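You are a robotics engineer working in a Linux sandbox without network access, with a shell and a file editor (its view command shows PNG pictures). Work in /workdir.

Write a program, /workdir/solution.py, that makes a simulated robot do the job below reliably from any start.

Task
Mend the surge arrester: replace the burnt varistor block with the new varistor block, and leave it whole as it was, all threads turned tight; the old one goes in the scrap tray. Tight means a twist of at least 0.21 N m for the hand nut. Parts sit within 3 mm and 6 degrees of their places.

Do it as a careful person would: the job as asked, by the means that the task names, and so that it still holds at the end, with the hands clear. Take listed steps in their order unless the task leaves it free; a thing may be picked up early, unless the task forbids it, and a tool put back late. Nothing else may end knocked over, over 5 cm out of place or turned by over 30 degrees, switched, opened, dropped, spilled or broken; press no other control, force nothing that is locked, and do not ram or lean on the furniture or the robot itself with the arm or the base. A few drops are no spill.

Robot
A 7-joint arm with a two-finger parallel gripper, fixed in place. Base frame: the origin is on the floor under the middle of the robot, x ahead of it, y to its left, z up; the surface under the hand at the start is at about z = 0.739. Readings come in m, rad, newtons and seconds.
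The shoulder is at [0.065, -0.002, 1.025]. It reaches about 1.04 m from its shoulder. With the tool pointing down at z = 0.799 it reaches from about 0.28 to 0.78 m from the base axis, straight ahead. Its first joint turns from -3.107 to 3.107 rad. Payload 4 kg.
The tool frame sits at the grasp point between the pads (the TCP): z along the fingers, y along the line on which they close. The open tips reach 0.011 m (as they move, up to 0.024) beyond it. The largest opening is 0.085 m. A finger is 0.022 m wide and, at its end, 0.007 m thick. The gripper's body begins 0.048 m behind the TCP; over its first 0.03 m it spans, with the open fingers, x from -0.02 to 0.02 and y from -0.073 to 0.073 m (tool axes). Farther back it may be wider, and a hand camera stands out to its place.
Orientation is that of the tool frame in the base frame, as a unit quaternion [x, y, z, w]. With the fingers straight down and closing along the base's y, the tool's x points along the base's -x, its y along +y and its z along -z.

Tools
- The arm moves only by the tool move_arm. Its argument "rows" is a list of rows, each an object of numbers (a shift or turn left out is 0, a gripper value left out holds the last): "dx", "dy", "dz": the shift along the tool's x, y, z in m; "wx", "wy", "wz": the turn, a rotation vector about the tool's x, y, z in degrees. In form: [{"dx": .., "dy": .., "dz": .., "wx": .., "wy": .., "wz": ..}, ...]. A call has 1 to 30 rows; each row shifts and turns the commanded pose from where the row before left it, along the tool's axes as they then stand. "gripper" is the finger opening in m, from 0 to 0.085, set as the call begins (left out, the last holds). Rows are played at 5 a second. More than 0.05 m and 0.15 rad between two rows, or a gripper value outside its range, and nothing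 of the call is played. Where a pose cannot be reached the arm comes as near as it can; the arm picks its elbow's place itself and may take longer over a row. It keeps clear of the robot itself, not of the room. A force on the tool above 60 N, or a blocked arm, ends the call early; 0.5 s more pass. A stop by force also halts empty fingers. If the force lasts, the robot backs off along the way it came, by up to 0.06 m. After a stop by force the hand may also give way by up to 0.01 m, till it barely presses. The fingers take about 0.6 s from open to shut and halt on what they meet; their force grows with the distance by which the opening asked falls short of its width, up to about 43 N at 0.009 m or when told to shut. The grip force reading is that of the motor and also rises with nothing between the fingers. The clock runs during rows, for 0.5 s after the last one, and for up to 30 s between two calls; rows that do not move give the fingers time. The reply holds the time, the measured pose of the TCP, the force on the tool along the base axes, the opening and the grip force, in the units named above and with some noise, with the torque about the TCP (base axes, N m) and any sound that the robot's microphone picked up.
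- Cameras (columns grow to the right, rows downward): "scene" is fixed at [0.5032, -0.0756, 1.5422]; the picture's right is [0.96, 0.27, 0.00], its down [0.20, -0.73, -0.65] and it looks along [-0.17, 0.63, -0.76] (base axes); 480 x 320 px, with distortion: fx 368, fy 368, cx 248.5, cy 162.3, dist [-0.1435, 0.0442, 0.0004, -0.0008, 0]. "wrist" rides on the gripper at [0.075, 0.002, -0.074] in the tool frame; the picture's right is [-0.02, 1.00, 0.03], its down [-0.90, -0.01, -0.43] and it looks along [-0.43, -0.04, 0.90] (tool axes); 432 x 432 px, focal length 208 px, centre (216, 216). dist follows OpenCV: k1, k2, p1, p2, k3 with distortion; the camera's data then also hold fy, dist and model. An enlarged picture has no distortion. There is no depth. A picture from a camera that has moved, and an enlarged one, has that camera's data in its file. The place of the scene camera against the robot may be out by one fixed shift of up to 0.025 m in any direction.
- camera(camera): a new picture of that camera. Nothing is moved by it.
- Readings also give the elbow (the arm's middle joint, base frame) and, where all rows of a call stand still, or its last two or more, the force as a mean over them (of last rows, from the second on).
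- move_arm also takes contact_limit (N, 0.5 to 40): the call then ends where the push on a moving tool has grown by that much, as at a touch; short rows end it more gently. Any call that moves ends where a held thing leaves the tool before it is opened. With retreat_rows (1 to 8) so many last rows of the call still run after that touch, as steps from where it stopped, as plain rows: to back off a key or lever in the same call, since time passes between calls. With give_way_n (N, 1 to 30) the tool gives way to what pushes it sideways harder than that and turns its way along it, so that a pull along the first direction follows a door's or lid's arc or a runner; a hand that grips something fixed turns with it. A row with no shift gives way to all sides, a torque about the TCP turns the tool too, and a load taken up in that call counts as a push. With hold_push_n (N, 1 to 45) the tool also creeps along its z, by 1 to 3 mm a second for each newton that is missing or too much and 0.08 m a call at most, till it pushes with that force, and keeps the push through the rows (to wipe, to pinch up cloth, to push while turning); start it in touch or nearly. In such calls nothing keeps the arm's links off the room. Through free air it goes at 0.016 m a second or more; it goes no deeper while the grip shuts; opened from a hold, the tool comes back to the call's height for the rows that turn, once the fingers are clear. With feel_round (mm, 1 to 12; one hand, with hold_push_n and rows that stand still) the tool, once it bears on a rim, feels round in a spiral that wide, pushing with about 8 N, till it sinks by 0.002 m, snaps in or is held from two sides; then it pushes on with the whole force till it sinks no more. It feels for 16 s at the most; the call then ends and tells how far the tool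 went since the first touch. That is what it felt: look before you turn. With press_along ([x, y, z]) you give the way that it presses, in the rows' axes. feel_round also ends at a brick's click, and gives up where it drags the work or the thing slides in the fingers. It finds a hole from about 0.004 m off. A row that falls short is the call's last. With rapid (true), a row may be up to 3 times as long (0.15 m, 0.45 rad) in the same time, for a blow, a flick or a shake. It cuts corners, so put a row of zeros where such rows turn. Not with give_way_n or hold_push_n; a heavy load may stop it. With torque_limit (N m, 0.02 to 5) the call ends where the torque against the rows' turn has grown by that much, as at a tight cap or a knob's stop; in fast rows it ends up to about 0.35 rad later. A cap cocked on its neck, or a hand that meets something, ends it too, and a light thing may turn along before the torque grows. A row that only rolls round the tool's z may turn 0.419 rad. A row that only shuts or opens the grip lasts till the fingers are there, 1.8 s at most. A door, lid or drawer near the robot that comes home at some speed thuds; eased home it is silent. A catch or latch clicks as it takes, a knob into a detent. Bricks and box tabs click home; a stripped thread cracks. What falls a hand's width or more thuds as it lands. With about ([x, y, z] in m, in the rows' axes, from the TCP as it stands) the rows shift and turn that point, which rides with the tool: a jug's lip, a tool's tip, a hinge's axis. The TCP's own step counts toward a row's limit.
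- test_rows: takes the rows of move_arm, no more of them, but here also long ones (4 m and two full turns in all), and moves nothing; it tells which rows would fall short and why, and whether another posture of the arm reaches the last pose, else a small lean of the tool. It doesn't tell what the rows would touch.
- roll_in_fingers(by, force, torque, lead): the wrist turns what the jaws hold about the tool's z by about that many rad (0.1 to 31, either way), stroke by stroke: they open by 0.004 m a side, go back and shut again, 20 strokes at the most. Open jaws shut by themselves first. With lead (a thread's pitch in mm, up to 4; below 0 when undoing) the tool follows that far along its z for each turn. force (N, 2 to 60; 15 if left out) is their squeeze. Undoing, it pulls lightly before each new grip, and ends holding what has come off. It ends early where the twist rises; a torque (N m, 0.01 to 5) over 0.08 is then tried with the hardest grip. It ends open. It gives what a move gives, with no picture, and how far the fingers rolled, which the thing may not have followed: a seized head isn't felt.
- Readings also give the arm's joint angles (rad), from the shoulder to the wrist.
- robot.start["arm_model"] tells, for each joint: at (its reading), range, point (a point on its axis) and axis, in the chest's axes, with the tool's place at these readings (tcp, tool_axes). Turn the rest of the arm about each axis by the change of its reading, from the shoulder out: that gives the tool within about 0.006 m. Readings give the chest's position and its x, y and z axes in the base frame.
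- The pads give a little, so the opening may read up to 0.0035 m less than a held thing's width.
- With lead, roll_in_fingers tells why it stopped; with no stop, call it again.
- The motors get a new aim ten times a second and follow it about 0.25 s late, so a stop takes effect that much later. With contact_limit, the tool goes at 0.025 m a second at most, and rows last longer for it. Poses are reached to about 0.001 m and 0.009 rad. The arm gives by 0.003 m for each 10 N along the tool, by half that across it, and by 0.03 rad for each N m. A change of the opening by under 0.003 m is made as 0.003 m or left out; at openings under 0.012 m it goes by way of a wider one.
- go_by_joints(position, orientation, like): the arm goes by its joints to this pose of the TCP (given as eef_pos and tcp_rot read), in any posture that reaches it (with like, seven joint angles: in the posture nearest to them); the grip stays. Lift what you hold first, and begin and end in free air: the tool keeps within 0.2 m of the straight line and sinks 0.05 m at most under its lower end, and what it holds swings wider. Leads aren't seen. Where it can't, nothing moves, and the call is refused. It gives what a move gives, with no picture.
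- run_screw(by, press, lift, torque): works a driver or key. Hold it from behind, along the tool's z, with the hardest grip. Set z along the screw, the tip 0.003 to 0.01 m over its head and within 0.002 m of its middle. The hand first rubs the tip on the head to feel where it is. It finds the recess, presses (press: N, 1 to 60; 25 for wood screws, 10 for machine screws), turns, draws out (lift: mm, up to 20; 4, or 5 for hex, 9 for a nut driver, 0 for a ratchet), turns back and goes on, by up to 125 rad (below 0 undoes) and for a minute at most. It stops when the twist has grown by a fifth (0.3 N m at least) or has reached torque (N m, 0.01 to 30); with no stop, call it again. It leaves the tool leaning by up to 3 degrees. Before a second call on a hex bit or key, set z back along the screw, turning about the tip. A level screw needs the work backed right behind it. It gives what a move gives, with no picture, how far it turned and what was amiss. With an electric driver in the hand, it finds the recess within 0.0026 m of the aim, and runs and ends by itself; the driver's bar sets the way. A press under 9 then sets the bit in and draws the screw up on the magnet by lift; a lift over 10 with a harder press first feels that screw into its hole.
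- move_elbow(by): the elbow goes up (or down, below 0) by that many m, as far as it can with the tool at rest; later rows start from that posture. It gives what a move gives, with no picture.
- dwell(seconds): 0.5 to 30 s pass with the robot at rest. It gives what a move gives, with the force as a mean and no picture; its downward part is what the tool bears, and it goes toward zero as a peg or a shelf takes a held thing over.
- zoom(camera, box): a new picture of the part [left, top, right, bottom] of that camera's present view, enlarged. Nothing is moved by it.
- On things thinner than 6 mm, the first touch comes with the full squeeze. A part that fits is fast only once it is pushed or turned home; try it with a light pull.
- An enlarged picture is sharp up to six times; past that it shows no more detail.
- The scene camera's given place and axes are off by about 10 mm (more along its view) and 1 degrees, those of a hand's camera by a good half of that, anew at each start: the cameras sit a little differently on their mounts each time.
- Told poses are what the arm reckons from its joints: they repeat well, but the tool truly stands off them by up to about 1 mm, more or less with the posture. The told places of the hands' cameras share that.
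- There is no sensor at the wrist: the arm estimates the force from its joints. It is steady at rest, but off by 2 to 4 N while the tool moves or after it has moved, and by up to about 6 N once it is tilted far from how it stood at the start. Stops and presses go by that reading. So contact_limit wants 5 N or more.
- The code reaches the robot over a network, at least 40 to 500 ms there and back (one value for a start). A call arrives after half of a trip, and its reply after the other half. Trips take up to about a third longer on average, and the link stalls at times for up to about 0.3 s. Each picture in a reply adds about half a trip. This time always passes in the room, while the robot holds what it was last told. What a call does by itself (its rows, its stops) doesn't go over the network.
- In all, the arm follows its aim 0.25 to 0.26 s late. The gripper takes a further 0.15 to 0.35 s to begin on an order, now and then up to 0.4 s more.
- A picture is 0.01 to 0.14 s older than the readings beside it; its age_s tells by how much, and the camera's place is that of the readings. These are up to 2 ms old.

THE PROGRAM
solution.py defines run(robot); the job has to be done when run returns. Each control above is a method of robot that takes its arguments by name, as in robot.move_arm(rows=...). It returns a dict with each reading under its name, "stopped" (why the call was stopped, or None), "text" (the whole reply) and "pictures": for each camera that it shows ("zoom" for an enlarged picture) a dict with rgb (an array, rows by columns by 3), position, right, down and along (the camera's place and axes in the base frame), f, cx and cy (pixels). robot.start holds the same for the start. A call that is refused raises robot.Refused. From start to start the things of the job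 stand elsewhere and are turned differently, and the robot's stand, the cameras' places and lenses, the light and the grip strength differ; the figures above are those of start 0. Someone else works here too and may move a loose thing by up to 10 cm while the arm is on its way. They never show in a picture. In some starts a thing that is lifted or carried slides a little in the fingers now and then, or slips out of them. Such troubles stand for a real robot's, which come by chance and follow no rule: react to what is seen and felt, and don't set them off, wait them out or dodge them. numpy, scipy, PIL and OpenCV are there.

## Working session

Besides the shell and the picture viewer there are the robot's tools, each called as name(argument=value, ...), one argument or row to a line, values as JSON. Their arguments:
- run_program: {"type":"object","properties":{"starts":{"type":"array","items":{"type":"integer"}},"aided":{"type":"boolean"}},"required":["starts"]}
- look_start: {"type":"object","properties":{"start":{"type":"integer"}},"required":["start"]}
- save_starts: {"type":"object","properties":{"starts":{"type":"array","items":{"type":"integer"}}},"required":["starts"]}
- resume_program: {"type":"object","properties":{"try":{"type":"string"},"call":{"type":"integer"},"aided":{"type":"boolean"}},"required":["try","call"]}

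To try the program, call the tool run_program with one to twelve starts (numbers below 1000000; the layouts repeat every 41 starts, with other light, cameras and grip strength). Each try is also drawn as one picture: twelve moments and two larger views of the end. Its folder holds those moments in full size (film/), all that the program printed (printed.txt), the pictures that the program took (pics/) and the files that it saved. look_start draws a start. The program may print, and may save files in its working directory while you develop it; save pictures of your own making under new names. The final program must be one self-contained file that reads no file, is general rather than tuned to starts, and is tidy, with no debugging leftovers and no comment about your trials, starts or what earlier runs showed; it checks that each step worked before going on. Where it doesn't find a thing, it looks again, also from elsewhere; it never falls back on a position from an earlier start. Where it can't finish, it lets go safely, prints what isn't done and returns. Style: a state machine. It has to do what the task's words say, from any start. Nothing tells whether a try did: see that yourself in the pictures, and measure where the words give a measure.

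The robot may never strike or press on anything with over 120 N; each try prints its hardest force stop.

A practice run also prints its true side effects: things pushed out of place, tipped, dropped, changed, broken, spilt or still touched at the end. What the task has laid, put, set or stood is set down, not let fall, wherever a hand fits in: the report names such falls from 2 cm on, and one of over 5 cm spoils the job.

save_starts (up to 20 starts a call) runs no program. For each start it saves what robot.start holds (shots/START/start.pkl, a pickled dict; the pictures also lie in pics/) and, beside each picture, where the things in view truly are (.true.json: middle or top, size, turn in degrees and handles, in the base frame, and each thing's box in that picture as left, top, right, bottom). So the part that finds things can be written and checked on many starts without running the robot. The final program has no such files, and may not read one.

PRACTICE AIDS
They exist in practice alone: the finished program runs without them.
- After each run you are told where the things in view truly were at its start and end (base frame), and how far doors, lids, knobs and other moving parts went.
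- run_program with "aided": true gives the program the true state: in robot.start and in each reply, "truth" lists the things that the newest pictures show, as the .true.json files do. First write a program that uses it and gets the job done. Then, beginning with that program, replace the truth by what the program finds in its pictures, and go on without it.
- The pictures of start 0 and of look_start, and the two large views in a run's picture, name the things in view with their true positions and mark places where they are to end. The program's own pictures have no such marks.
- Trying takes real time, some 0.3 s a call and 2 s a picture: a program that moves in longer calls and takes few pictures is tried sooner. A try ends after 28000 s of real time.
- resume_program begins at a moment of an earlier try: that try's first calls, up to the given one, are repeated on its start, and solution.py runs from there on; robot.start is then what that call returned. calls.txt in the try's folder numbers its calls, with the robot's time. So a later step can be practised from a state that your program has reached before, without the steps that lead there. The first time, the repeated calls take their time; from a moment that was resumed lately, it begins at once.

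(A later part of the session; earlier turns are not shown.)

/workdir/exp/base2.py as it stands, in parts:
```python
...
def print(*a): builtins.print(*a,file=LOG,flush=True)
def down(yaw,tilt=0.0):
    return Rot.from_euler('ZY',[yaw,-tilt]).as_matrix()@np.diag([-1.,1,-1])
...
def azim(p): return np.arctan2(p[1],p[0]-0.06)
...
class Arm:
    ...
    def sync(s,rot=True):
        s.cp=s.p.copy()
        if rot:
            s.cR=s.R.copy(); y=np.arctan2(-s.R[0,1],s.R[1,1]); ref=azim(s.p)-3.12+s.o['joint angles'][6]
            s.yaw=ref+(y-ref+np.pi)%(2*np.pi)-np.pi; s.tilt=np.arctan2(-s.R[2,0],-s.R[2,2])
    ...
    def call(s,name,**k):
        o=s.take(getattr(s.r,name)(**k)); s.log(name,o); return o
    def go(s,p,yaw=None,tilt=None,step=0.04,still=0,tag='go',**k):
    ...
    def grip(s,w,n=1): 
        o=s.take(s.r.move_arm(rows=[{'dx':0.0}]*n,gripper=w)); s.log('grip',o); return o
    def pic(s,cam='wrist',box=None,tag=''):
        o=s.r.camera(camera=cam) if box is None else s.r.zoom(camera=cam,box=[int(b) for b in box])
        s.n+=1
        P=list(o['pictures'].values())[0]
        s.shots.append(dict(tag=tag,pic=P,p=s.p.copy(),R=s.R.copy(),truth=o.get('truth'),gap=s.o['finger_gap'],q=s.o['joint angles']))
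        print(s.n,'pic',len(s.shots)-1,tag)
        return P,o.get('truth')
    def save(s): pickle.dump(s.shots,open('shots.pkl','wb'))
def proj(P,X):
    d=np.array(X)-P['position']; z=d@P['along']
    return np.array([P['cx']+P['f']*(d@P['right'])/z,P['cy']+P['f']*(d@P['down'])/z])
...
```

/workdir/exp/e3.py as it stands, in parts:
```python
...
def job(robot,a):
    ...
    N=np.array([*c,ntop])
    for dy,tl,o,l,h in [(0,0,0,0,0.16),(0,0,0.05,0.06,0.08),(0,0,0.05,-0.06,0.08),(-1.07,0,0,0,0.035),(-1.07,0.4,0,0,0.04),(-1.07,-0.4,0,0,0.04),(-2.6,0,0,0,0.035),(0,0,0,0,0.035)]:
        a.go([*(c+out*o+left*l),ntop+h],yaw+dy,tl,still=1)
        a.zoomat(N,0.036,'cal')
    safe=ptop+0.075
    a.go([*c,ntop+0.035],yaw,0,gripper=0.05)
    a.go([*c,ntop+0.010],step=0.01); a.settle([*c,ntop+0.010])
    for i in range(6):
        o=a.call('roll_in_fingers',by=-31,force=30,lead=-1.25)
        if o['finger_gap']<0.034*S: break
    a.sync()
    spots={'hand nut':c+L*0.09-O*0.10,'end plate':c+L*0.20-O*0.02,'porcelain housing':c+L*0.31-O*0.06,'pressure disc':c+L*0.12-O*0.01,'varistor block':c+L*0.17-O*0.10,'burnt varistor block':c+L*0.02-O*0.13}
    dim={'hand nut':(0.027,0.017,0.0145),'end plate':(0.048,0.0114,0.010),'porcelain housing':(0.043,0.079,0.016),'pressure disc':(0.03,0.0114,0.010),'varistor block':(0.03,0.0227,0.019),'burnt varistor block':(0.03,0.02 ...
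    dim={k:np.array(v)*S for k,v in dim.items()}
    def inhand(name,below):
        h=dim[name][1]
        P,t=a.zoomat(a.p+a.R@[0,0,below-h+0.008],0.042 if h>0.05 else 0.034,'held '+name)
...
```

```bash
cd /workdir; python3 - <<'EOF'
import pickle,numpy as np
for i in range(20):
    s=pickle.load(open(f'/workdir/shots/{i}/start.pkl','rb'))
    P=s['pictures']['wrist']
    print(i,s['joint angles'],np.round(s['arm_model']['range'],2)[:,1],s['arm_model']['point'][0],np.round(P['position']-s['eef_pos'],3),np.round(P['along'],2), P.get('dist'),P['rgb'].shape,s['pictures']['scene'].get('model'))
EOF
grep -E "^(5[7-9]|6[0-5]|9[5-9]|10[0-3]) |HELD" runs/005_start8/log.txt | sed -E 's/ M \[[^]]*\]//; s/ er \[[^]]*\]//' | cut -c1-220; grep roll runs/005_start{3,5,6}/log.txt | sed -E 's/ M \[[^]]*\]//; s/ er \[[^]]*\]//;s/ F \[[^]]*\]//;s/runs.005_//;s/.log.txt//;s/roll_in_fingers//' | cut -c1-250
```

```text
0 [1.164, 0.297, -0.019, 1.429, 0.005, 1.415, 1.958] [3.05 2.2  3.05 2.53 3.05 2.04 3.05] [0.06, 0.0, -0.1284] [-0.076  0.002  0.074] [ 0.43 -0.04 -0.9 ] None (432, 432, 3) radial
1 [1.225, 0.311, -0.012, 1.454, 0.003, 1.375, 1.904] [3.05 2.2  3.05 2.53 3.05 2.04 3.05] [0.06, 0.0, -0.1284] [-0.084  0.003  0.075] [ 0.51  0.06 -0.86] None (432, 432, 3) radial
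2 [1.644, 0.145, 0.007, 1.365, -0.002, 1.628, 1.504] [3.05 2.2  3.05 2.53 3.05 2.04 3.05] [0.06, 0.0, -0.1284] [-0.084  0.004  0.08 ] [ 0.48  0.01 -0.88] None (432, 432, 3) radial
3 [0.899, 0.058, -0.044, 1.571, 0.002, 1.513, 2.197] [3.05 2.2  3.05 2.53 3.05 2.04 3.05] [0.06, 0.0, -0.1284] [-0.079 -0.005  0.077] [ 0.47 -0.06 -0.88] None (432, 432, 3) radial
4 [-0.592, 0.241, 0.213, 1.218, -0.051, 1.688, -2.349] [3.05 2.2  3.05 2.53 3.05 2.04 3.05] [0.06, 0.0, -0.1284] [-0.083 -0.006  0.078] [ 0.41  0.05 -0.91] None (432, 432, 3) radial
5 [-0.218, 0.232, 0.496, 1.381, -0.11, 1.555, -2.438] [3.05 2.2  3.05 2.53 3.05 2.04 3.05] [0.06, 0.0, -0.1284] [-0.083 -0.004  0.074] [ 0.48 -0.05 -0.88] None (432, 432, 3) radial
6 [-0.211, 0.01, 0.154, 1.482, 0.0, 1.651, -2.772] [3.05 2.2  3.05 2.53 3.05 2.04 3.05] [0.06, 0.0, -0.1284] [-0.077 -0.002  0.078] [ 0.36  0.02 -0.93] None (432, 432, 3) radial
7 [1.555, 0.134, 0.016, 1.356, -0.002, 1.651, 1.602] [3.05 2.2  3.05 2.53 3.05 2.04 3.05] [0.06, 0.0, -0.1284] [-0.081  0.006  0.073] [ 0.5   0.02 -0.87] None (432, 432, 3) radial
8 [1.857, -0.569, 1.15, 1.504, 0.538, 1.848, 2.531] [3.05 2.2  3.05 2.53 3.05 2.04 3.05] [0.06, 0.0, -0.1284] [-0.084  0.002  0.077] [ 0.48 -0.07 -0.87] None (432, 432, 3) radial
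9 [1.682, 0.361, 0.082, 1.382, -0.028, 1.398, 1.538] [3.05 2.2  3.05 2.53 3.05 2.04 3.05] [0.06, 0.0, -0.1284] [-0.075 -0.003  0.074] [ 0.45  0.01 -0.89] None (432, 432, 3) radial
10 [0.654, 0.236, -0.044, 1.318, 0.01, 1.59, 2.445] [3.05 2.2  3.05 2.53 3.05 2.04 3.05] [0.06, 0.0, -0.1284] [-0.08  -0.002  0.078] [ 0.35  0.01 -0.94] None (432, 432, 3) radial
11 [0.803, 0.586, 1.618, 1.571, -0.586, 1.595, -2.335] [3.05 2.2  3.05 2.53 3.05 2.04 3.05] [0.06, 0.0, -0.1284] [-0.082 -0.004  0.08 ] [ 0.48 -0.05 -0.87] None (432, 432, 3) radial
12 [0.466, 0.194, -0.269, 1.546, 0.054, 1.407, 2.405] [3.05 2.2  3.05 2.53 3.05 2.04 3.05] [0.06, 0.0, -0.1284] [-0.083 -0.004  0.075] [ 0.49 -0.03 -0.87] None (432, 432, 3) radial
13 [-0.361, 0.019, 0.173, 1.449, -0.003, 1.674, -2.608] [3.05 2.2  3.05 2.53 3.05 2.04 3.05] [0.06, 0.0, -0.1284] [-0.078  0.004  0.077] [ 0.42 -0.02 -0.91] None (432, 432, 3) radial
14 [-0.911, 0.668, -1.534, 1.491, 0.668, 1.611, 2.56] [3.05 2.2  3.05 2.53 3.05 2.04 3.05] [0.06, 0.0, -0.1284] [-0.075 -0.004  0.075] [ 0.5  -0.01 -0.86] None (432, 432, 3) radial
15 [1.571, 0.283, -0.002, 1.41, 0.0, 1.449, 1.567] [3.05 2.2  3.05 2.53 3.05 2.04 3.05] [0.06, 0.0, -0.1284] [-0.082 -0.005  0.077] [ 0.37  0.07 -0.93] None (432, 432, 3) radial
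16 [1.929, -0.457, 1.243, 1.571, 0.436, 1.712, 2.485] [3.05 2.2  3.05 2.53 3.05 2.04 3.05] [0.06, 0.0, -0.1284] [-0.076  0.002  0.077] [ 0.51  0.03 -0.86] None (432, 432, 3) radial
17 [-0.185, 0.6, -0.867, 1.18, 0.445, 1.548, 2.541] [3.05 2.2  3.05 2.53 3.05 2.04 3.05] [0.06, 0.0, -0.1284] [-0.084 -0.002  0.075] [ 0.47 -0.02 -0.88] None (432, 432, 3) radial
18 [0.805, 0.257, -0.065, 1.41, 0.017, 1.477, 2.267] [3.05 2.2  3.05 2.53 3.05 2.04 3.05] [0.06, 0.0, -0.1284] [-0.084 -0.001  0.076] [ 0.39  0.05 -0.92] None (432, 432, 3) radial
19 [1.072, 0.073, -0.014, 1.515, 0.0, 1.555, 2.056] [3.05 2.2  3.05 2.53 3.05 2.04 3.05] [0.06, 0.0, -0.1284] [-0.086 -0.004  0.078] [ 0.45 -0.   -0.89] None (432, 432, 3) radial
     HELD hand nut [ 0.3 -0.8 -0.4] tilt 2
     HELD end plate [-0.   0.  -0.2] tilt 0
     HELD end plate [-0.6 -0.2  0.2] tilt 0
57 pic 17 stack porcelain housing
58 go t 288.4 p [0.6416, 0.1885, 0.9203] e [-0.4  0.5  0.3] F [0.3, 0.0, 0.6] g 0.0728 0.0 q [2.965, -1.225, 1.58, 1.049, 1.26, 1.724, 2.051]  
59 settle t 289.6 p [0.6415, 0.1881, 0.9204] e [-0.8  0.5  0.6] F [0.5, -0.6, 0.6] g 0.0728 0.1 q [2.964, -1.225, 1.58, 1.054, 1.262, 1.723, 2.047]  
60 settle t 290.6 p [0.6425, 0.1881, 0.9201] e [-0.2  0.6  0.7] F [0.2, 0.3, 0.5] g 0.0728 0.1 q [2.967, -1.225, 1.581, 1.047, 1.262, 1.724, 2.051]  
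61 settle t 291.7 p [0.6424, 0.1881, 0.92] e [0.1 0.7 0.6] F [0.3, 0.4, 0.5] g 0.0728 0.1 q [2.965, -1.225, 1.581, 1.049, 1.262, 1.724, 2.051]  
62 descend t 294.8 p [0.642, 0.1874, 0.8674] e [-0.3 -0.   0.9] F [-0.3, -0.5, 1.1] g 0.0728 0.0 q [2.941, -1.295, 1.613, 1.133, 1.302, 1.642, 2.009]  
63 grip t 296.8 p [0.642, 0.1876, 0.8671] e [-0.3  0.2  0.6] F [0.0, -0.9, 1.4] g 0.0464 95.5 q [2.941, -1.295, 1.613, 1.133, 1.302, 1.641, 2.009]  
64 lift t 298.4 p [0.642, 0.1877, 0.9078] e [ -0.3   0.3 -83.5] F [0.1, -0.6, -0.4] g 0.0348 0.2 q [2.957, -1.239, 1.59, 1.075, 1.267, 1.7, 2.04] stopped in row 5: the held thing left the tool; the commande 
65 go t 300.6 p [0.6418, 0.1874, 1.0275] e [ -0.2  -0.3 -22.5] F [0.0, -0.6, 0.5] g 0.0852 0.1 q [3.06, -1.084, 1.571, 0.782, 1.216, 1.904, 2.189]  ['out of reach, approached as far as the arm can: row 4 (row 4: joint 1 
     HELD porcelain housing [ 0.5  0.2 -0.9] tilt 0
     HELD porcelain housing [ 0.8 -0.6 -0.6] tilt 0
     HELD porcelain housing [ 0.3 -0.2  0. ] tilt 0
95 settle t 336.4 p [0.6416, 0.188, 0.9207] e [-1.2 -0.2  0.3] F [0.4, -0.9, 1.3] g 0.0585 0.1 q [2.974, -1.213, 1.613, 1.033, 1.236, 1.721, 2.072]  
96 settle t 337.5 p [0.6428, 0.1879, 0.9195] e [-0.3 -0.3 -0.3] F [-0.5, -0.5, 1.5] g 0.0585 0.1 q [2.976, -1.215, 1.614, 1.028, 1.237, 1.719, 2.075]  
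97 settle t 338.6 p [0.6418, 0.189, 0.9208] e [-0.7  0.8  0.6] F [1.0, 0.1, 1.4] g 0.0585 0.0 q [2.976, -1.213, 1.613, 1.031, 1.236, 1.721, 2.07]  
98 descend t 341.5 p [0.6418, 0.188, 0.8743] e [-0.7 -0.2 -0.4] F [0.1, 0.0, 2.1] g 0.0585 0.1 q [2.955, -1.272, 1.639, 1.107, 1.269, 1.648, 2.035]  
99 grip t 343.1 p [0.6417, 0.1883, 0.8744] e [-0.8  0.1 -0.3] F [0.2, 0.3, 2.3] g 0.0328 95.6 q [2.955, -1.272, 1.639, 1.107, 1.269, 1.648, 2.035]  
100 lift t 345.2 p [0.6418, 0.1884, 0.9249] e [-0.7  0.2 -0.2] F [0.2, 0.2, -1.0] g 0.0328 96.0 q [2.978, -1.206, 1.614, 1.025, 1.23, 1.726, 2.077]  
101 pic 27 held pressure disc
     HELD pressure disc [-0.4 -0.3  0. ] tilt 0
102 carry t 347.5 p [0.625, 0.2373, 0.9254] e [ 21.7 -64.7   0.3] F [1.3, 0.2, -0.1] g 0.0204 0.7 q [3.06, -1.204, 1.613, 1.028, 1.23, 1.717, 2.07] stopped in row 3: the held thing left the tool; the commande ['out of re
103 go t 349.2 p [0.6256, 0.2357, 0.9319] e [   0.6   -1.6 -118.1] F [0.3, -0.7, 0.9] g 0.0852 0.1 q [3.061, -1.215, 1.571, 1.016, 1.26, 1.752, 2.068]  ['out of reach, approached as far as the arm can: row 1 (row 1: join
start3:26  t 104.1 p [0.3467, 0.6, 0.8749] e [-0.1  0.2  1.6] g 0.0385 0.2 q [0.979, 1.063, -0.499, 0.742, 0.454, 1.415, 2.628]  ['fingers rolled: -12.741', 'strokes: 5']
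start3:27  t 176.5 p [0.347, 0.5996, 0.8774] e [ 0.2 -0.2  4.1] g 0.0385 0.0 q [0.939, 1.073, -0.609, 0.752, 0.532, 1.422, 2.789]  ['fingers rolled: -12.741', 'strokes: 5']
start3:28  t 245.8 p [0.3476, 0.5997, 0.8843] e [ 0.8 -0.1 11. ] g 0.026 66.7 q [0.937, 1.07, -0.623, 0.742, 0.543, 1.436, 2.784] it has come off its thread and is still held ['fingers rolled: -12.566', 'strokes: 5']
start3:249  t 632.2 p [0.3467, 0.5998, 0.879] e [-0.1 -0.3 -2.4] g 0.0387 0.0 q [1.283, 1.016, 0.482, 0.794, -0.415, 1.389, -2.585]  ['fingers rolled: 17.977', 'strokes: 6']
start3:250  t 694.5 p [0.3474, 0.601, 0.8773] e [ 0.6  0.9 -4.1] g 0.0387 0.1 q [1.257, 1.018, 0.415, 0.778, -0.363, 1.389, -2.787]  ['fingers rolled: 12.741', 'strokes: 5']
start3:251  t 749.3 p [0.3471, 0.5998, 0.8758] e [ 0.3 -0.3 -5.6] g 0.0387 0.2 q [1.094, 1.004, -0.094, 0.784, 0.086, 1.346, -0.401] the twist at the wrist rose to the torque asked for ['fingers rolled: 7.418', 'strokes: 5']
start5:27  t 114.9 p [0.6305, 0.1426, 0.9141] e [0.7 0.8 1.8] g 0.0444 0.1 q [-0.086, 0.871, -0.731, 1.143, 0.559, 1.307, 2.806]  ['fingers rolled: -13.09', 'strokes: 5']
start5:28  t 185.6 p [0.63, 0.1426, 0.9174] e [0.2 0.8 5.1] g 0.0444 0.1 q [-0.075, 0.883, -0.735, 1.108, 0.559, 1.351, 2.817]  ['fingers rolled: -12.566', 'strokes: 5']
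start5:29  t 256.6 p [0.6303, 0.1426, 0.9204] e [0.5 0.8 8.1] g 0.0444 0.2 q [-0.08, 0.869, -0.731, 1.121, 0.552, 1.335, 2.815]  ['fingers rolled: -12.566', 'strokes: 5']
start5:30  t 292.8 p [0.6308, 0.142, 0.9269] e [ 1.   0.2 14.6] g 0.03 53.1 q [-0.073, 0.864, -0.728, 1.107, 0.553, 1.353, 2.813] it has come off its thread and is still held ['fingers rolled: -6.283', 'strokes: 3']
start5:270  t 697.7 p [0.6297, 0.1425, 0.9167] e [-0.5  0.2 -3.1] g 0.0449 0.0 q [0.538, 0.803, 0.613, 1.173, -0.445, 1.285, -2.487]  ['fingers rolled: 17.977', 'strokes: 6']
start5:271  t 758.8 p [0.6296, 0.1424, 0.915] e [-0.6  0.1 -4.8] g 0.0444 0.1 q [0.55, 0.827, 0.668, 1.15, -0.496, 1.328, -2.815]  ['fingers rolled: 12.915', 'strokes: 5']
start5:272  t 820.4 p [0.6295, 0.1426, 0.9132] e [-0.7  0.3 -6.6] g 0.0444 0.0 q [0.564, 0.82, 0.67, 1.173, -0.485, 1.299, -2.826]  ['fingers rolled: 12.566', 'strokes: 5']
start5:273  t 844.9 p [0.6299, 0.143, 0.9131] e [-0.3  0.7 -6.7] g 0.0444 0.0 q [0.361, 0.766, 0.229, 1.157, -0.155, 1.232, -1.145] the twist at the wrist rose to the torque asked for ['fingers rolled: 1.239', 'strokes: 3']
start6:26  t 109.7 p [0.59, 0.0268, 0.9095] e [-1.   1.8  4.5] g 0.0417 0.1 q [-0.368, 0.77, -0.784, 1.4, 0.565, 1.192, 2.909]  ['fingers rolled: -13.265', 'strokes: 5']
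start6:27  t 180.2 p [0.5898, 0.0264, 0.9132] e [-1.2  1.4  8.2] g 0.0417 0.1 q [-0.431, 0.813, -0.915, 1.389, 0.648, 1.241, 3.039]  ['fingers rolled: -12.741', 'strokes: 5']
start6:28  t 250.2 p [0.5897, 0.0269, 0.9181] e [-1.3  1.9 13.1] g 0.0417 0.1 q [-0.384, 0.78, -0.836, 1.381, 0.599, 1.236, 2.902]  ['fingers rolled: -12.392', 'strokes: 5']
start6:29  t 269.9 p [0.5897, 0.0271, 0.9248] e [-1.3  2.1 19.8] g 0.0287 88.8 q [-0.382, 0.768, -0.834, 1.374, 0.592, 1.246, 2.909] it has come off its thread and is still held ['fingers rolled: -3.142', 'strokes: 2']
start6:261  t 628.1 p [0.5901, 0.0264, 0.9082] e [-1.4  0.4 -4.5] g 0.042 0.0 q [0.431, 0.703, 0.684, 1.431, -0.468, 1.168, -2.416]  ['fingers rolled: 17.977', 'strokes: 6']
start6:262  t 691.2 p [0.5901, 0.0267, 0.9059] e [-1.4  0.7 -6.8] g 0.042 0.4 q [0.539, 0.77, 0.892, 1.433, -0.6, 1.227, -3.03]  ['fingers rolled: 13.265', 'strokes: 5']
start6:263  t 747.6 p [0.5894, 0.0262, 0.9031] e [-2.1  0.2 -9.6] g 0.0423 0.1 q [0.339, 0.681, 0.501, 1.422, -0.332, 1.129, -1.588] the twist at the wrist rose to the torque asked for ['fingers rolled: 8.744', 'strokes: 5']
```

```bash
cd /workdir; cat > tools/cal0.py <<'EOF'
import pickle,numpy as np,cv2,glob,sys
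from scipy.spatial.transform import Rotation as Rot
from scipy.optimize import least_squares
np.set_printoptions(precision=2,suppress=True,linewidth=200)
def ring(rgb):
    im=cv2.GaussianBlur(rgb.astype(np.float32),(0,0),1.0)
    y=(im[...,0]+im[...,1])/2-im[...,2]
    sat=y/(im.mean(2)+20)
    m=(sat>0.4).astype(np.uint8)
    best=None
    for c in cv2.findContours(cv2.morphologyEx(m,cv2.MORPH_CLOSE,np.ones((7,7))),cv2.RETR_EXTERNAL,cv2.CHAIN_APPROX_NONE)[0]:
        if len(c)<80: continue
        e=cv2.fitEllipse(c)
        d=np.hypot(e[0][0]-216,e[0][1]-216)
        if best is None or d<best[0]: best=(d,e)
    e=best[1]
    for it in range(2):
        t=np.linspace(0,2*np.pi,90,endpoint=False); a=np.radians(e[2]); A=np.array([[np.cos(a),-np.sin(a)],[np.sin(a),np.cos(a)]])
        P=np.c_[np.cos(t)*e[1][0]/2,np.sin(t)*e[1][1]/2]@A.T; n=P/np.linalg.norm(P,axis=1)[:,None]; P+=e[0]
        s=np.arange(-4,4.01,0.25); U=(P[:,None]+n[:,None]*s[None,:,None]).astype(np.float32)
        v=cv2.remap(im[...,0],U,None,cv2.INTER_CUBIC); g=np.maximum(-np.gradient(v,axis=1),0)**4
        e=cv2.fitEllipse((P+n*((g*s).sum(1)/g.sum(1))[:,None]).astype(np.float32))
    return P
def calib(shots,use=None):
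    V=[s for s in shots if s['tag']=='cal']
    if use: V=[V[i] for i in use]
    D=[]
    for s in V:
        P=s['pic']; u=ring(P['rgb']); C=np.array([P['right'],P['down'],P['along']]).T
        D.append((s['R'],P['position'],C,np.c_[(u+0.5-[P['cx'],P['cy']])/P['f'],np.ones(len(u))][::6]))
    def res(x):
        r=[]
        for R,p,C,d in D:
            o=p+R@x[:3]; w=d@(C@Rot.from_rotvec(x[3:6]).as_matrix()).T
            q=o[:2]+w[:,:2]*((x[8]-o[2])/w[:,2])[:,None]
            r.append((np.linalg.norm(q-x[6:8],axis=1)-x[9])/0.0005)
        return np.r_[np.concatenate(r),x[:3]/0.006,x[3:6]/0.012]
    T=[t for t in V[-1]['truth'] if t['name']=='hand nut'][0]; N=np.array([*T['centre'][:2],T['foot_top_z'][1]])
    f=least_squares(res,np.r_[np.zeros(6),N,0.005],x_scale=0.001)
    return f.x,N,np.sqrt(np.mean(f.fun[:-6]**2))*0.5
if __name__=='__main__':
  for k in range(2,14):
    shots=pickle.load(open(f'/workdir/runs/005_start{k}/shots.pkl','rb'))
    T={t['name']:t for t in shots[0]['truth']+shots[3]['truth']}; S=(T['end plate']['foot_top_z'][1]-T['varistor block']['foot_top_z'][0])/0.12
    x,N,r=calib(shots); x2,_,r2=calib(shots,[0,1,2,3,6,7])
    print(k,x[:3]*1000,np.degrees(x[3:6]),'err',(x[6:9]-N)*1000,'r %.3f %.3f S %.3f rms %.3f'%(x[9]*1000,x[9]*1000/S,S,r),(x2[6:9]-N)*1000)
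EOF
python3 tools/cal0.py
```

```text
2 [-4.11 -2.95  1.81] [-0.03  0.24 -0.88] err [0.74 0.27 0.63] r 5.775 5.680 S 1.017 rms 0.196 [0.68 0.32 2.71]
3 [3.07 3.2  5.31] [ 0.04  0.12 -0.14] err [-0.2  -0.44  0.83] r 5.547 5.689 S 0.975 rms 0.122 [-0.24 -0.42  4.65]
4 [ 1.56  3.81 -3.04] [-0.09  0.12 -0.21] err [0.08 0.22 0.14] r 5.953 5.761 S 1.033 rms 0.141 [ 0.09  0.24 -2.8 ]/workdir/tools/cal0.py:22: RuntimeWarning: invalid value encountered in divide
  e=cv2.fitEllipse((P+n*((g*s).sum(1)/g.sum(1))[:,None]).astype(np.float32))
Traceback (most recent call last):
  File "/workdir/tools/cal0.py", line 45, in <module>
    x,N,r=calib(shots); x2,_,r2=calib(shots,[0,1,2,3,6,7])
          ~~~~~^^^^^^^
  File "/workdir/tools/cal0.py", line 39, in calib
    f=least_squares(res,np.r_[np.zeros(6),N,0.005],x_scale=0.001)
ValueError: Residuals are not finite in the initial point.
```

```bash
cd /workdir; cat > exp/e4.py <<'EOF'
def run(robot):
    a=Arm(robot); SC=robot.start['pictures']['scene']
    p=np.array([0.5,0.0,1.1]); az=azim(p)
    a.call('go_by_joints',position=list(p),orientation=list(Rot.from_matrix(down(az-0.5)).as_quat()),like=[az,0.4,0,1.3,0,1.4,2.6])
    p=np.array([0.52,0.52,1.05]); v=p-[0,0.1,0]-SC['position']; v/=np.linalg.norm(v)
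    z=np.array([0.,1,0]); z-=v*(z@v); z/=np.linalg.norm(z)
    for R in (np.array([np.cross(v,z),v,z]).T,np.array([-v,np.cross(z,-v),z]).T,np.array([v,np.cross(z,v),z]).T):
        a.call('go_by_joints',position=list(p),orientation=list(Rot.from_matrix(R).as_quat())); a.sync()
        a.grip(0.055)
        u=proj(SC,p-z*0.1); a.pic('scene',[max(0,u[0]-105),u[1]-70,max(0,u[0]-105)+210,u[1]+70],tag='hand')
    a.save()
EOF
cat exp/base2.py exp/e4.py > solution.py
```

```text
(no output)
```

run_program(
  starts=[8],
  aided=true,
)

```text
start 8: the program crashed; ended at 7 s after 3 calls; force stops 0; side effects: none; picture: runs/006_start8/film.png
truly, at the start (base frame, m): varistor block middle [0.542, -0.084, 0.757], turned 46.0 degrees; porcelain housing middle [0.642, 0.188, 0.819], turned -76.0 degrees; end plate middle [0.642, 0.188, 0.869], turned -76.0 degrees; hand nut middle [0.642, 0.188, 0.884], turned -76.0 degrees; scrap tray top [0.65, -0.032, 0.749], turned -77.0 degrees
truly, at the end (base frame, m): varistor block middle [0.542, -0.084, 0.757], turned 46.0 degrees; porcelain housing middle [0.642, 0.188, 0.819], turned -76.0 degrees; end plate middle [0.642, 0.188, 0.869], turned -76.0 degrees; hand nut middle [0.642, 0.188, 0.884], turned -76.0 degrees; scrap tray top [0.65, -0.032, 0.749], turned -77.0 degrees; scrap tray middle [0.65, -0.032, 0.76], turned -77.0 degrees
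Traceback (most recent call last):
  File "solution.py", line 82, in run
    a.call('go_by_joints',position=list(p),orientation=list(Rot.from_matrix(R).as_quat())); a.sync()
    ~~~~~~^^^^^^^^^^^^^^^^^^^^^^^^^^^^^^^^^^^^^^^^^^^^^^^^^^^^^^^^^^^^^^^^^^^^^^^^^^^^^^^^
  File "solution.py", line 30, in call
    o=s.take(getattr(s.r,name)(**k)); s.log(name,o); return o
             ~~~~~~~~~~~~~~~~~^^^^^
Refused: it found no way there; nothing moved
```

```bash
cd /workdir; d=$(ls -d runs/*_start8 | tail -1); sed -E 's/ e \[.* q / q /' $d/log.txt | cut -c1-200; python3 - $d <<'EOF'
import pickle,sys,numpy as np,cv2
S=pickle.load(open(sys.argv[1]+'/shots.pkl','rb')); out=[]
for s,ax in zip(S,(0,1,1)):
    P=s['pic']; zz,xx=np.meshgrid(np.arange(-0.26,0.04,0.0004),np.arange(-0.13,0.13,0.0004))
    X=s['p']+zz[...,None]*s['R'][:,2]+xx[...,None]*s['R'][:,ax]-P['position']
    u=np.stack([P['cx']+P['f']*(X@P['right'])/(X@P['along']),P['cy']+P['f']*(X@P['down'])/(X@P['along'])],-1).astype(np.float32)
    im=cv2.remap(np.ascontiguousarray(P['rgb']),u,None,cv2.INTER_CUBIC); im=(255*(im/255.)**0.7).astype(np.uint8)
    for z in range(-260,41,20):
        c=int((z+260)/0.4); im[::4,min(c,749)]=(255,255,0); cv2.putText(im,str(z),(c,12),0,0.35,(255,0,0))
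    for x in range(-120,121,20):
        r=int((x+130)/0.4); im[r,::4]=(255,255,0); cv2.putText(im,str(x),(0,r),0,0.35,(255,0,0))
    out.append(im)
cv2.imwrite('v/a.png',cv2.resize(np.hstack(out)[:,:,::-1],None,fx=0.85,fy=0.85,interpolation=cv2.INTER_AREA))
EOF
```

```text
2 go_by_joints t 6.4 p [0.5004, -0.0001, 1.0992] q [-0.075, 0.309, -0.103, 1.319, 0.031, 1.515, 2.618]  Traceback (most recent call last):
  File "<stdin>", line 2, in <module>
FileNotFoundError: [Errno 2] No such file or directory: 'runs/006_start8/shots.pkl'
```

View /workdir/v/a.png

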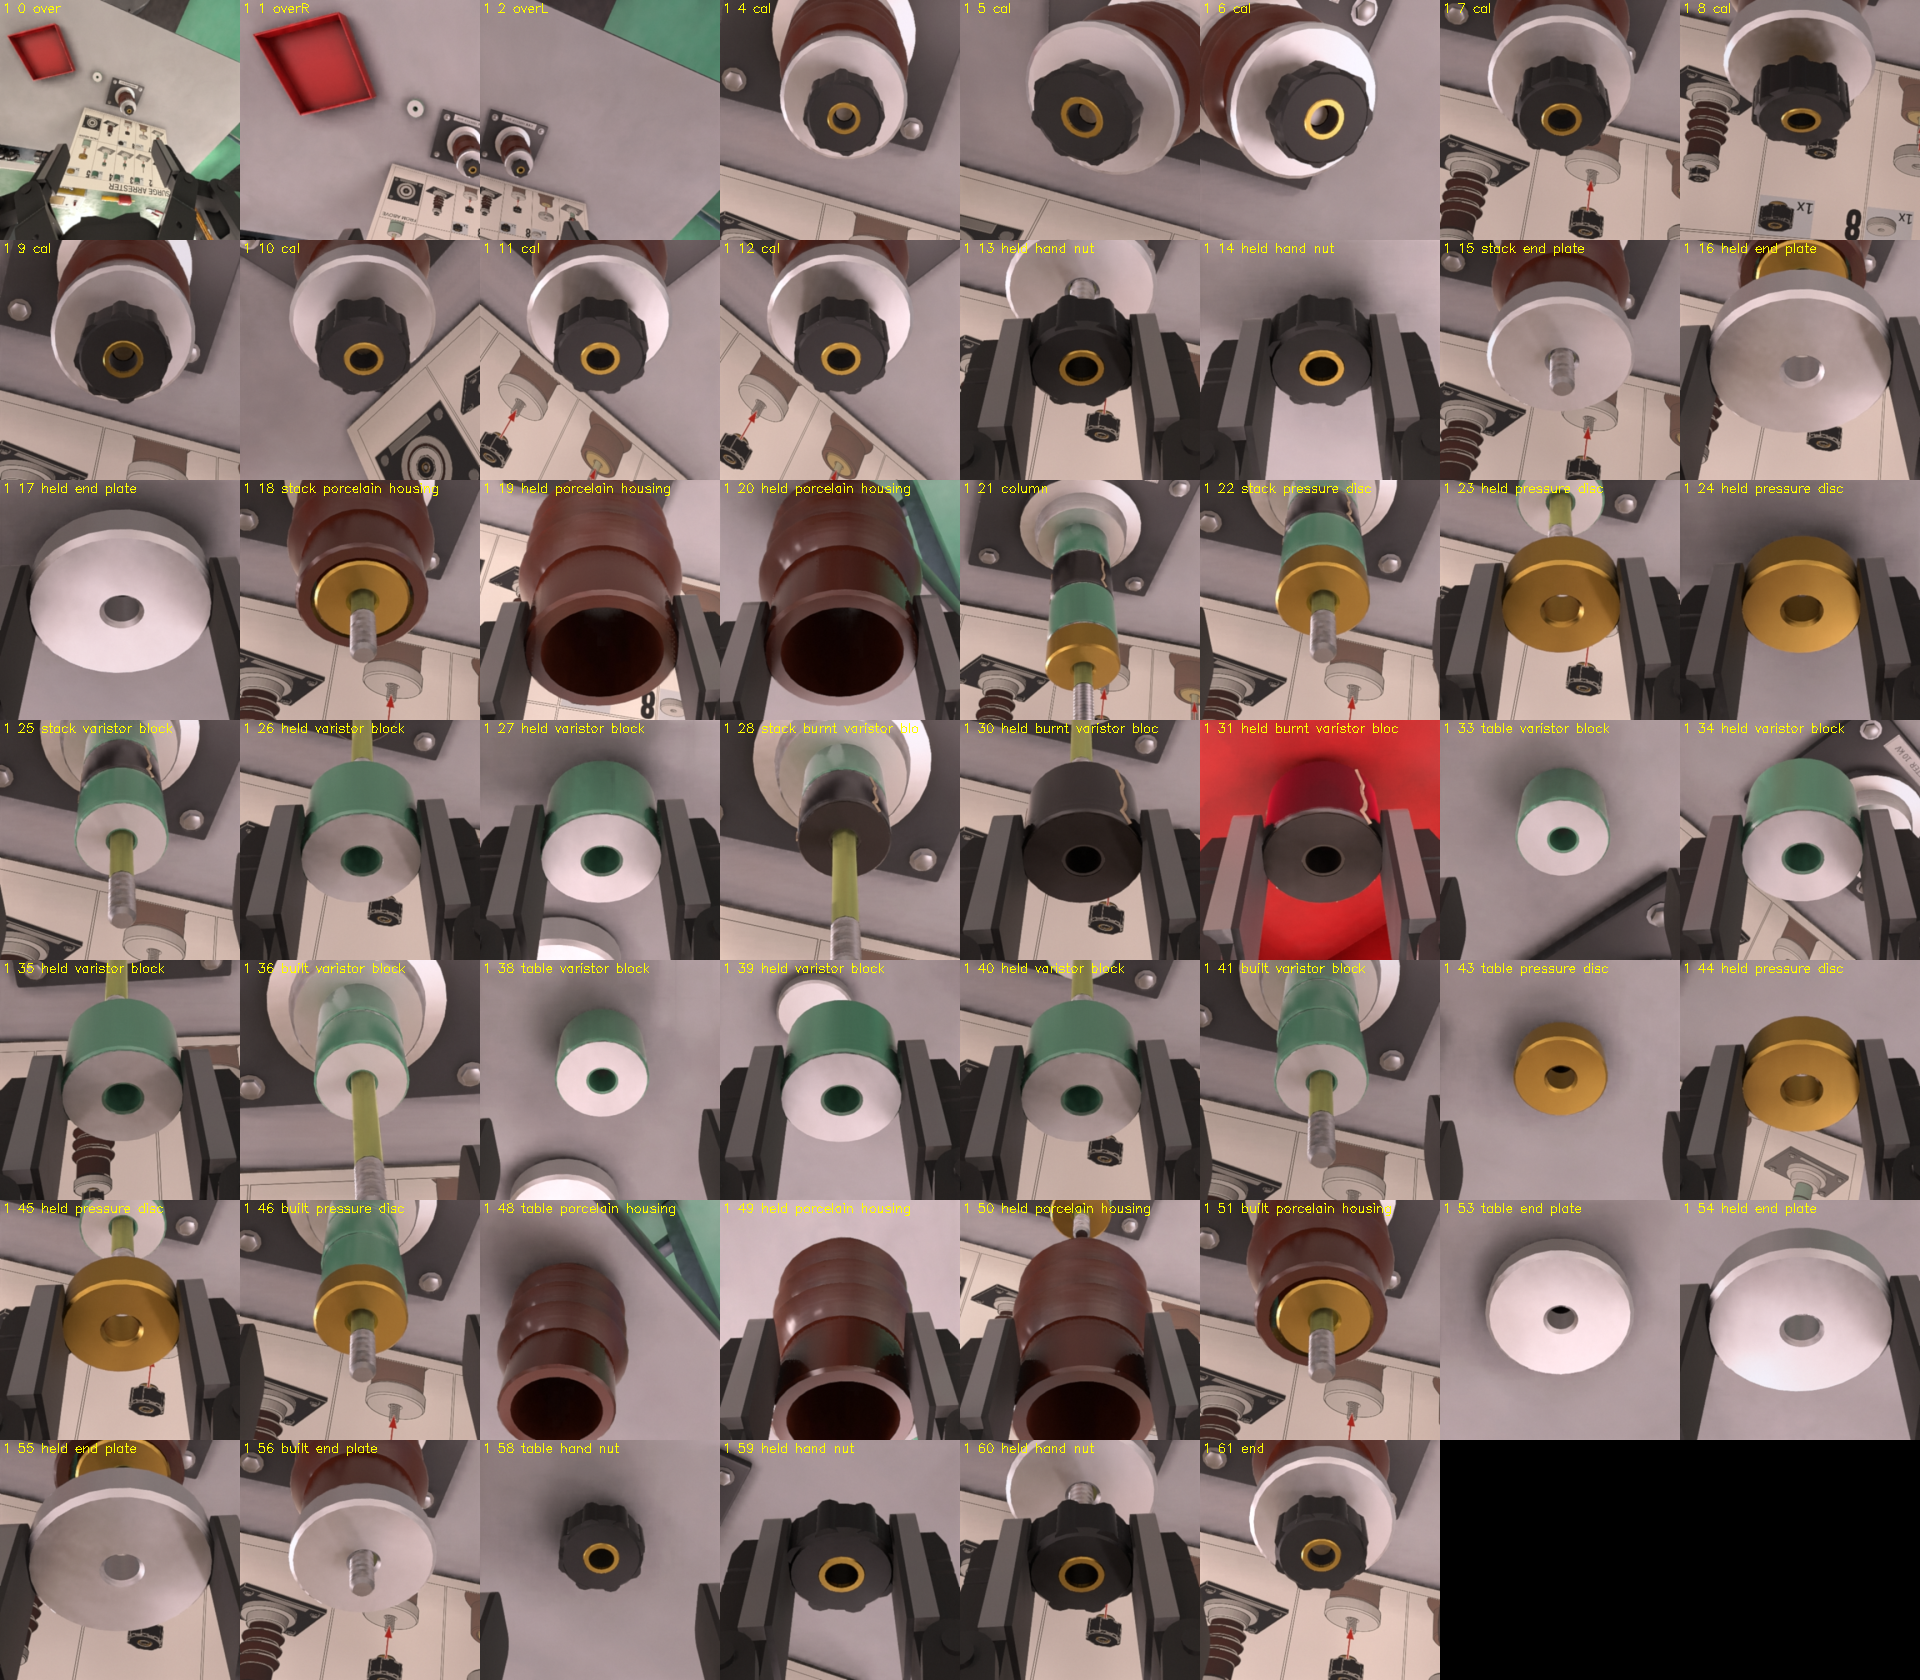

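```bash
cd /workdir; rm v/a.png; cat > exp/e4.py <<'EOF'
def run(robot):
    a=Arm(robot); SC=robot.start['pictures']['scene']
    p=np.array([0.5,0.0,1.1]); az=azim(p)
    a.call('go_by_joints',position=list(p),orientation=list(Rot.from_matrix(down(az-0.5)).as_quat()),like=[az,0.4,0,1.3,0,1.4,2.6]); a.sync()
    p=np.array([0.5,-0.15,1.08]); a.go([0.5,0,1.1],-1.57,0); a.go(p,-1.57,1.75)
    for k in range(2):
        a.grip(0.055)
        u=proj(SC,a.p-a.R[:,2]*0.1); l=min(270,u[0]-105); t=min(180,u[1]-70); a.pic('scene',[l,t,l+210,t+140],tag='hand')
        a.call('move_arm',rows=[dict(wz=20.)]*4)
    a.save()
EOF
cat exp/base2.py exp/e4.py > solution.py; cat > tools/hand.py <<'EOF'
import pickle,sys,numpy as np,cv2
S=pickle.load(open(sys.argv[1]+'/shots.pkl','rb')); out=[]
for s,ax in zip(S,(1,0)):
    P=s['pic']; zz,xx=np.meshgrid(np.arange(-0.26,0.04,0.0004),np.arange(-0.13,0.13,0.0004))
    print(s['R'].T@(P['position']-s['p']))
    X=s['p']+zz[...,None]*s['R'][:,2]+xx[...,None]*s['R'][:,ax]-P['position']
    u=np.stack([P['cx']+P['f']*(X@P['right'])/(X@P['along']),P['cy']+P['f']*(X@P['down'])/(X@P['along'])],-1).astype(np.float32)
    im=cv2.remap(np.ascontiguousarray(P['rgb']),u,None,cv2.INTER_CUBIC); im=(255*(im/255.)**0.7).astype(np.uint8)
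    for z in range(-260,41,20):
        c=int((z+260)/0.4); im[::4,min(c,749)]=(255,255,0); cv2.putText(im,str(z),(c,12),0,0.4,(255,0,0))
    for x in range(-120,121,20):
        r=int((x+130)/0.4); im[r,::4]=(255,255,0); cv2.putText(im,str(x),(0,r),0,0.4,(255,0,0))
    out.append(im)
cv2.imwrite('v/a.png',np.hstack(out)[:,:,::-1])
EOF
```

```text
(no output)
```

run_program(
  starts=[8],
  aided=true,
)

```text
start 8: the program ran to its end; ended at 21 s after 10 calls; force stops 0; side effects: none; picture: runs/007_start8/film.png
truly, at the start (base frame, m): varistor block middle [0.542, -0.084, 0.757], turned 46.0 degrees; porcelain housing middle [0.642, 0.188, 0.819], turned -76.0 degrees; end plate middle [0.642, 0.188, 0.869], turned -76.0 degrees; hand nut middle [0.642, 0.188, 0.884], turned -76.0 degrees; scrap tray top [0.65, -0.032, 0.749], turned -77.0 degrees
truly, at the end (base frame, m): porcelain housing middle [0.642, 0.188, 0.819], turned -76.0 degrees; end plate middle [0.642, 0.188, 0.869], turned -76.0 degrees; hand nut middle [0.642, 0.188, 0.884], turned -76.0 degrees; scrap tray top [0.65, -0.032, 0.749], turned -77.0 degrees; scrap tray middle [0.65, -0.032, 0.76], turned -77.0 degrees
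```

```bash
cd /workdir; d=$(ls -d runs/*_start8 | tail -1); sed -E 's/ e \[.* q / q /' $d/log.txt | cut -c1-200; python3 tools/hand.py $d
```

```text
2 go_by_joints t 6.4 p [0.5004, -0.0001, 1.0992] q [-0.075, 0.309, -0.103, 1.319, 0.031, 1.515, 2.618]  
3 go t 9.1 p [0.4999, -0.0002, 1.1006] q [0.04, 0.305, 0.063, 1.316, -0.017, 1.524, 1.592]  
4 go t 12.9 p [0.4999, -0.1499, 1.0814] q [0.567, 0.873, 0.356, 1.801, 1.244, 1.66, 0.56]  
5 grip t 14.6 p [0.5003, -0.1494, 1.0811] q [0.567, 0.873, 0.354, 1.798, 1.243, 1.66, 0.562]  
6 pic 0 hand
7 move_arm t 17.1 p [0.4999, -0.1499, 1.0805] q [1.023, 1.255, 1.239, 1.817, 0.73, 1.031, -0.412]  
8 grip t 18.1 p [0.5, -0.1499, 1.0805] q [1.023, 1.253, 1.237, 1.815, 0.73, 1.033, -0.41]  
9 pic 1 hand
10 move_arm t 20.5 p [0.4996, -0.1501, 1.081] q [1.086, 1.599, 1.646, 1.827, 0.166, 0.824, -1.281]  
[-0.67564028 -0.1263263  -0.15349005]
[-0.24128162  0.64406899 -0.15468398]
```

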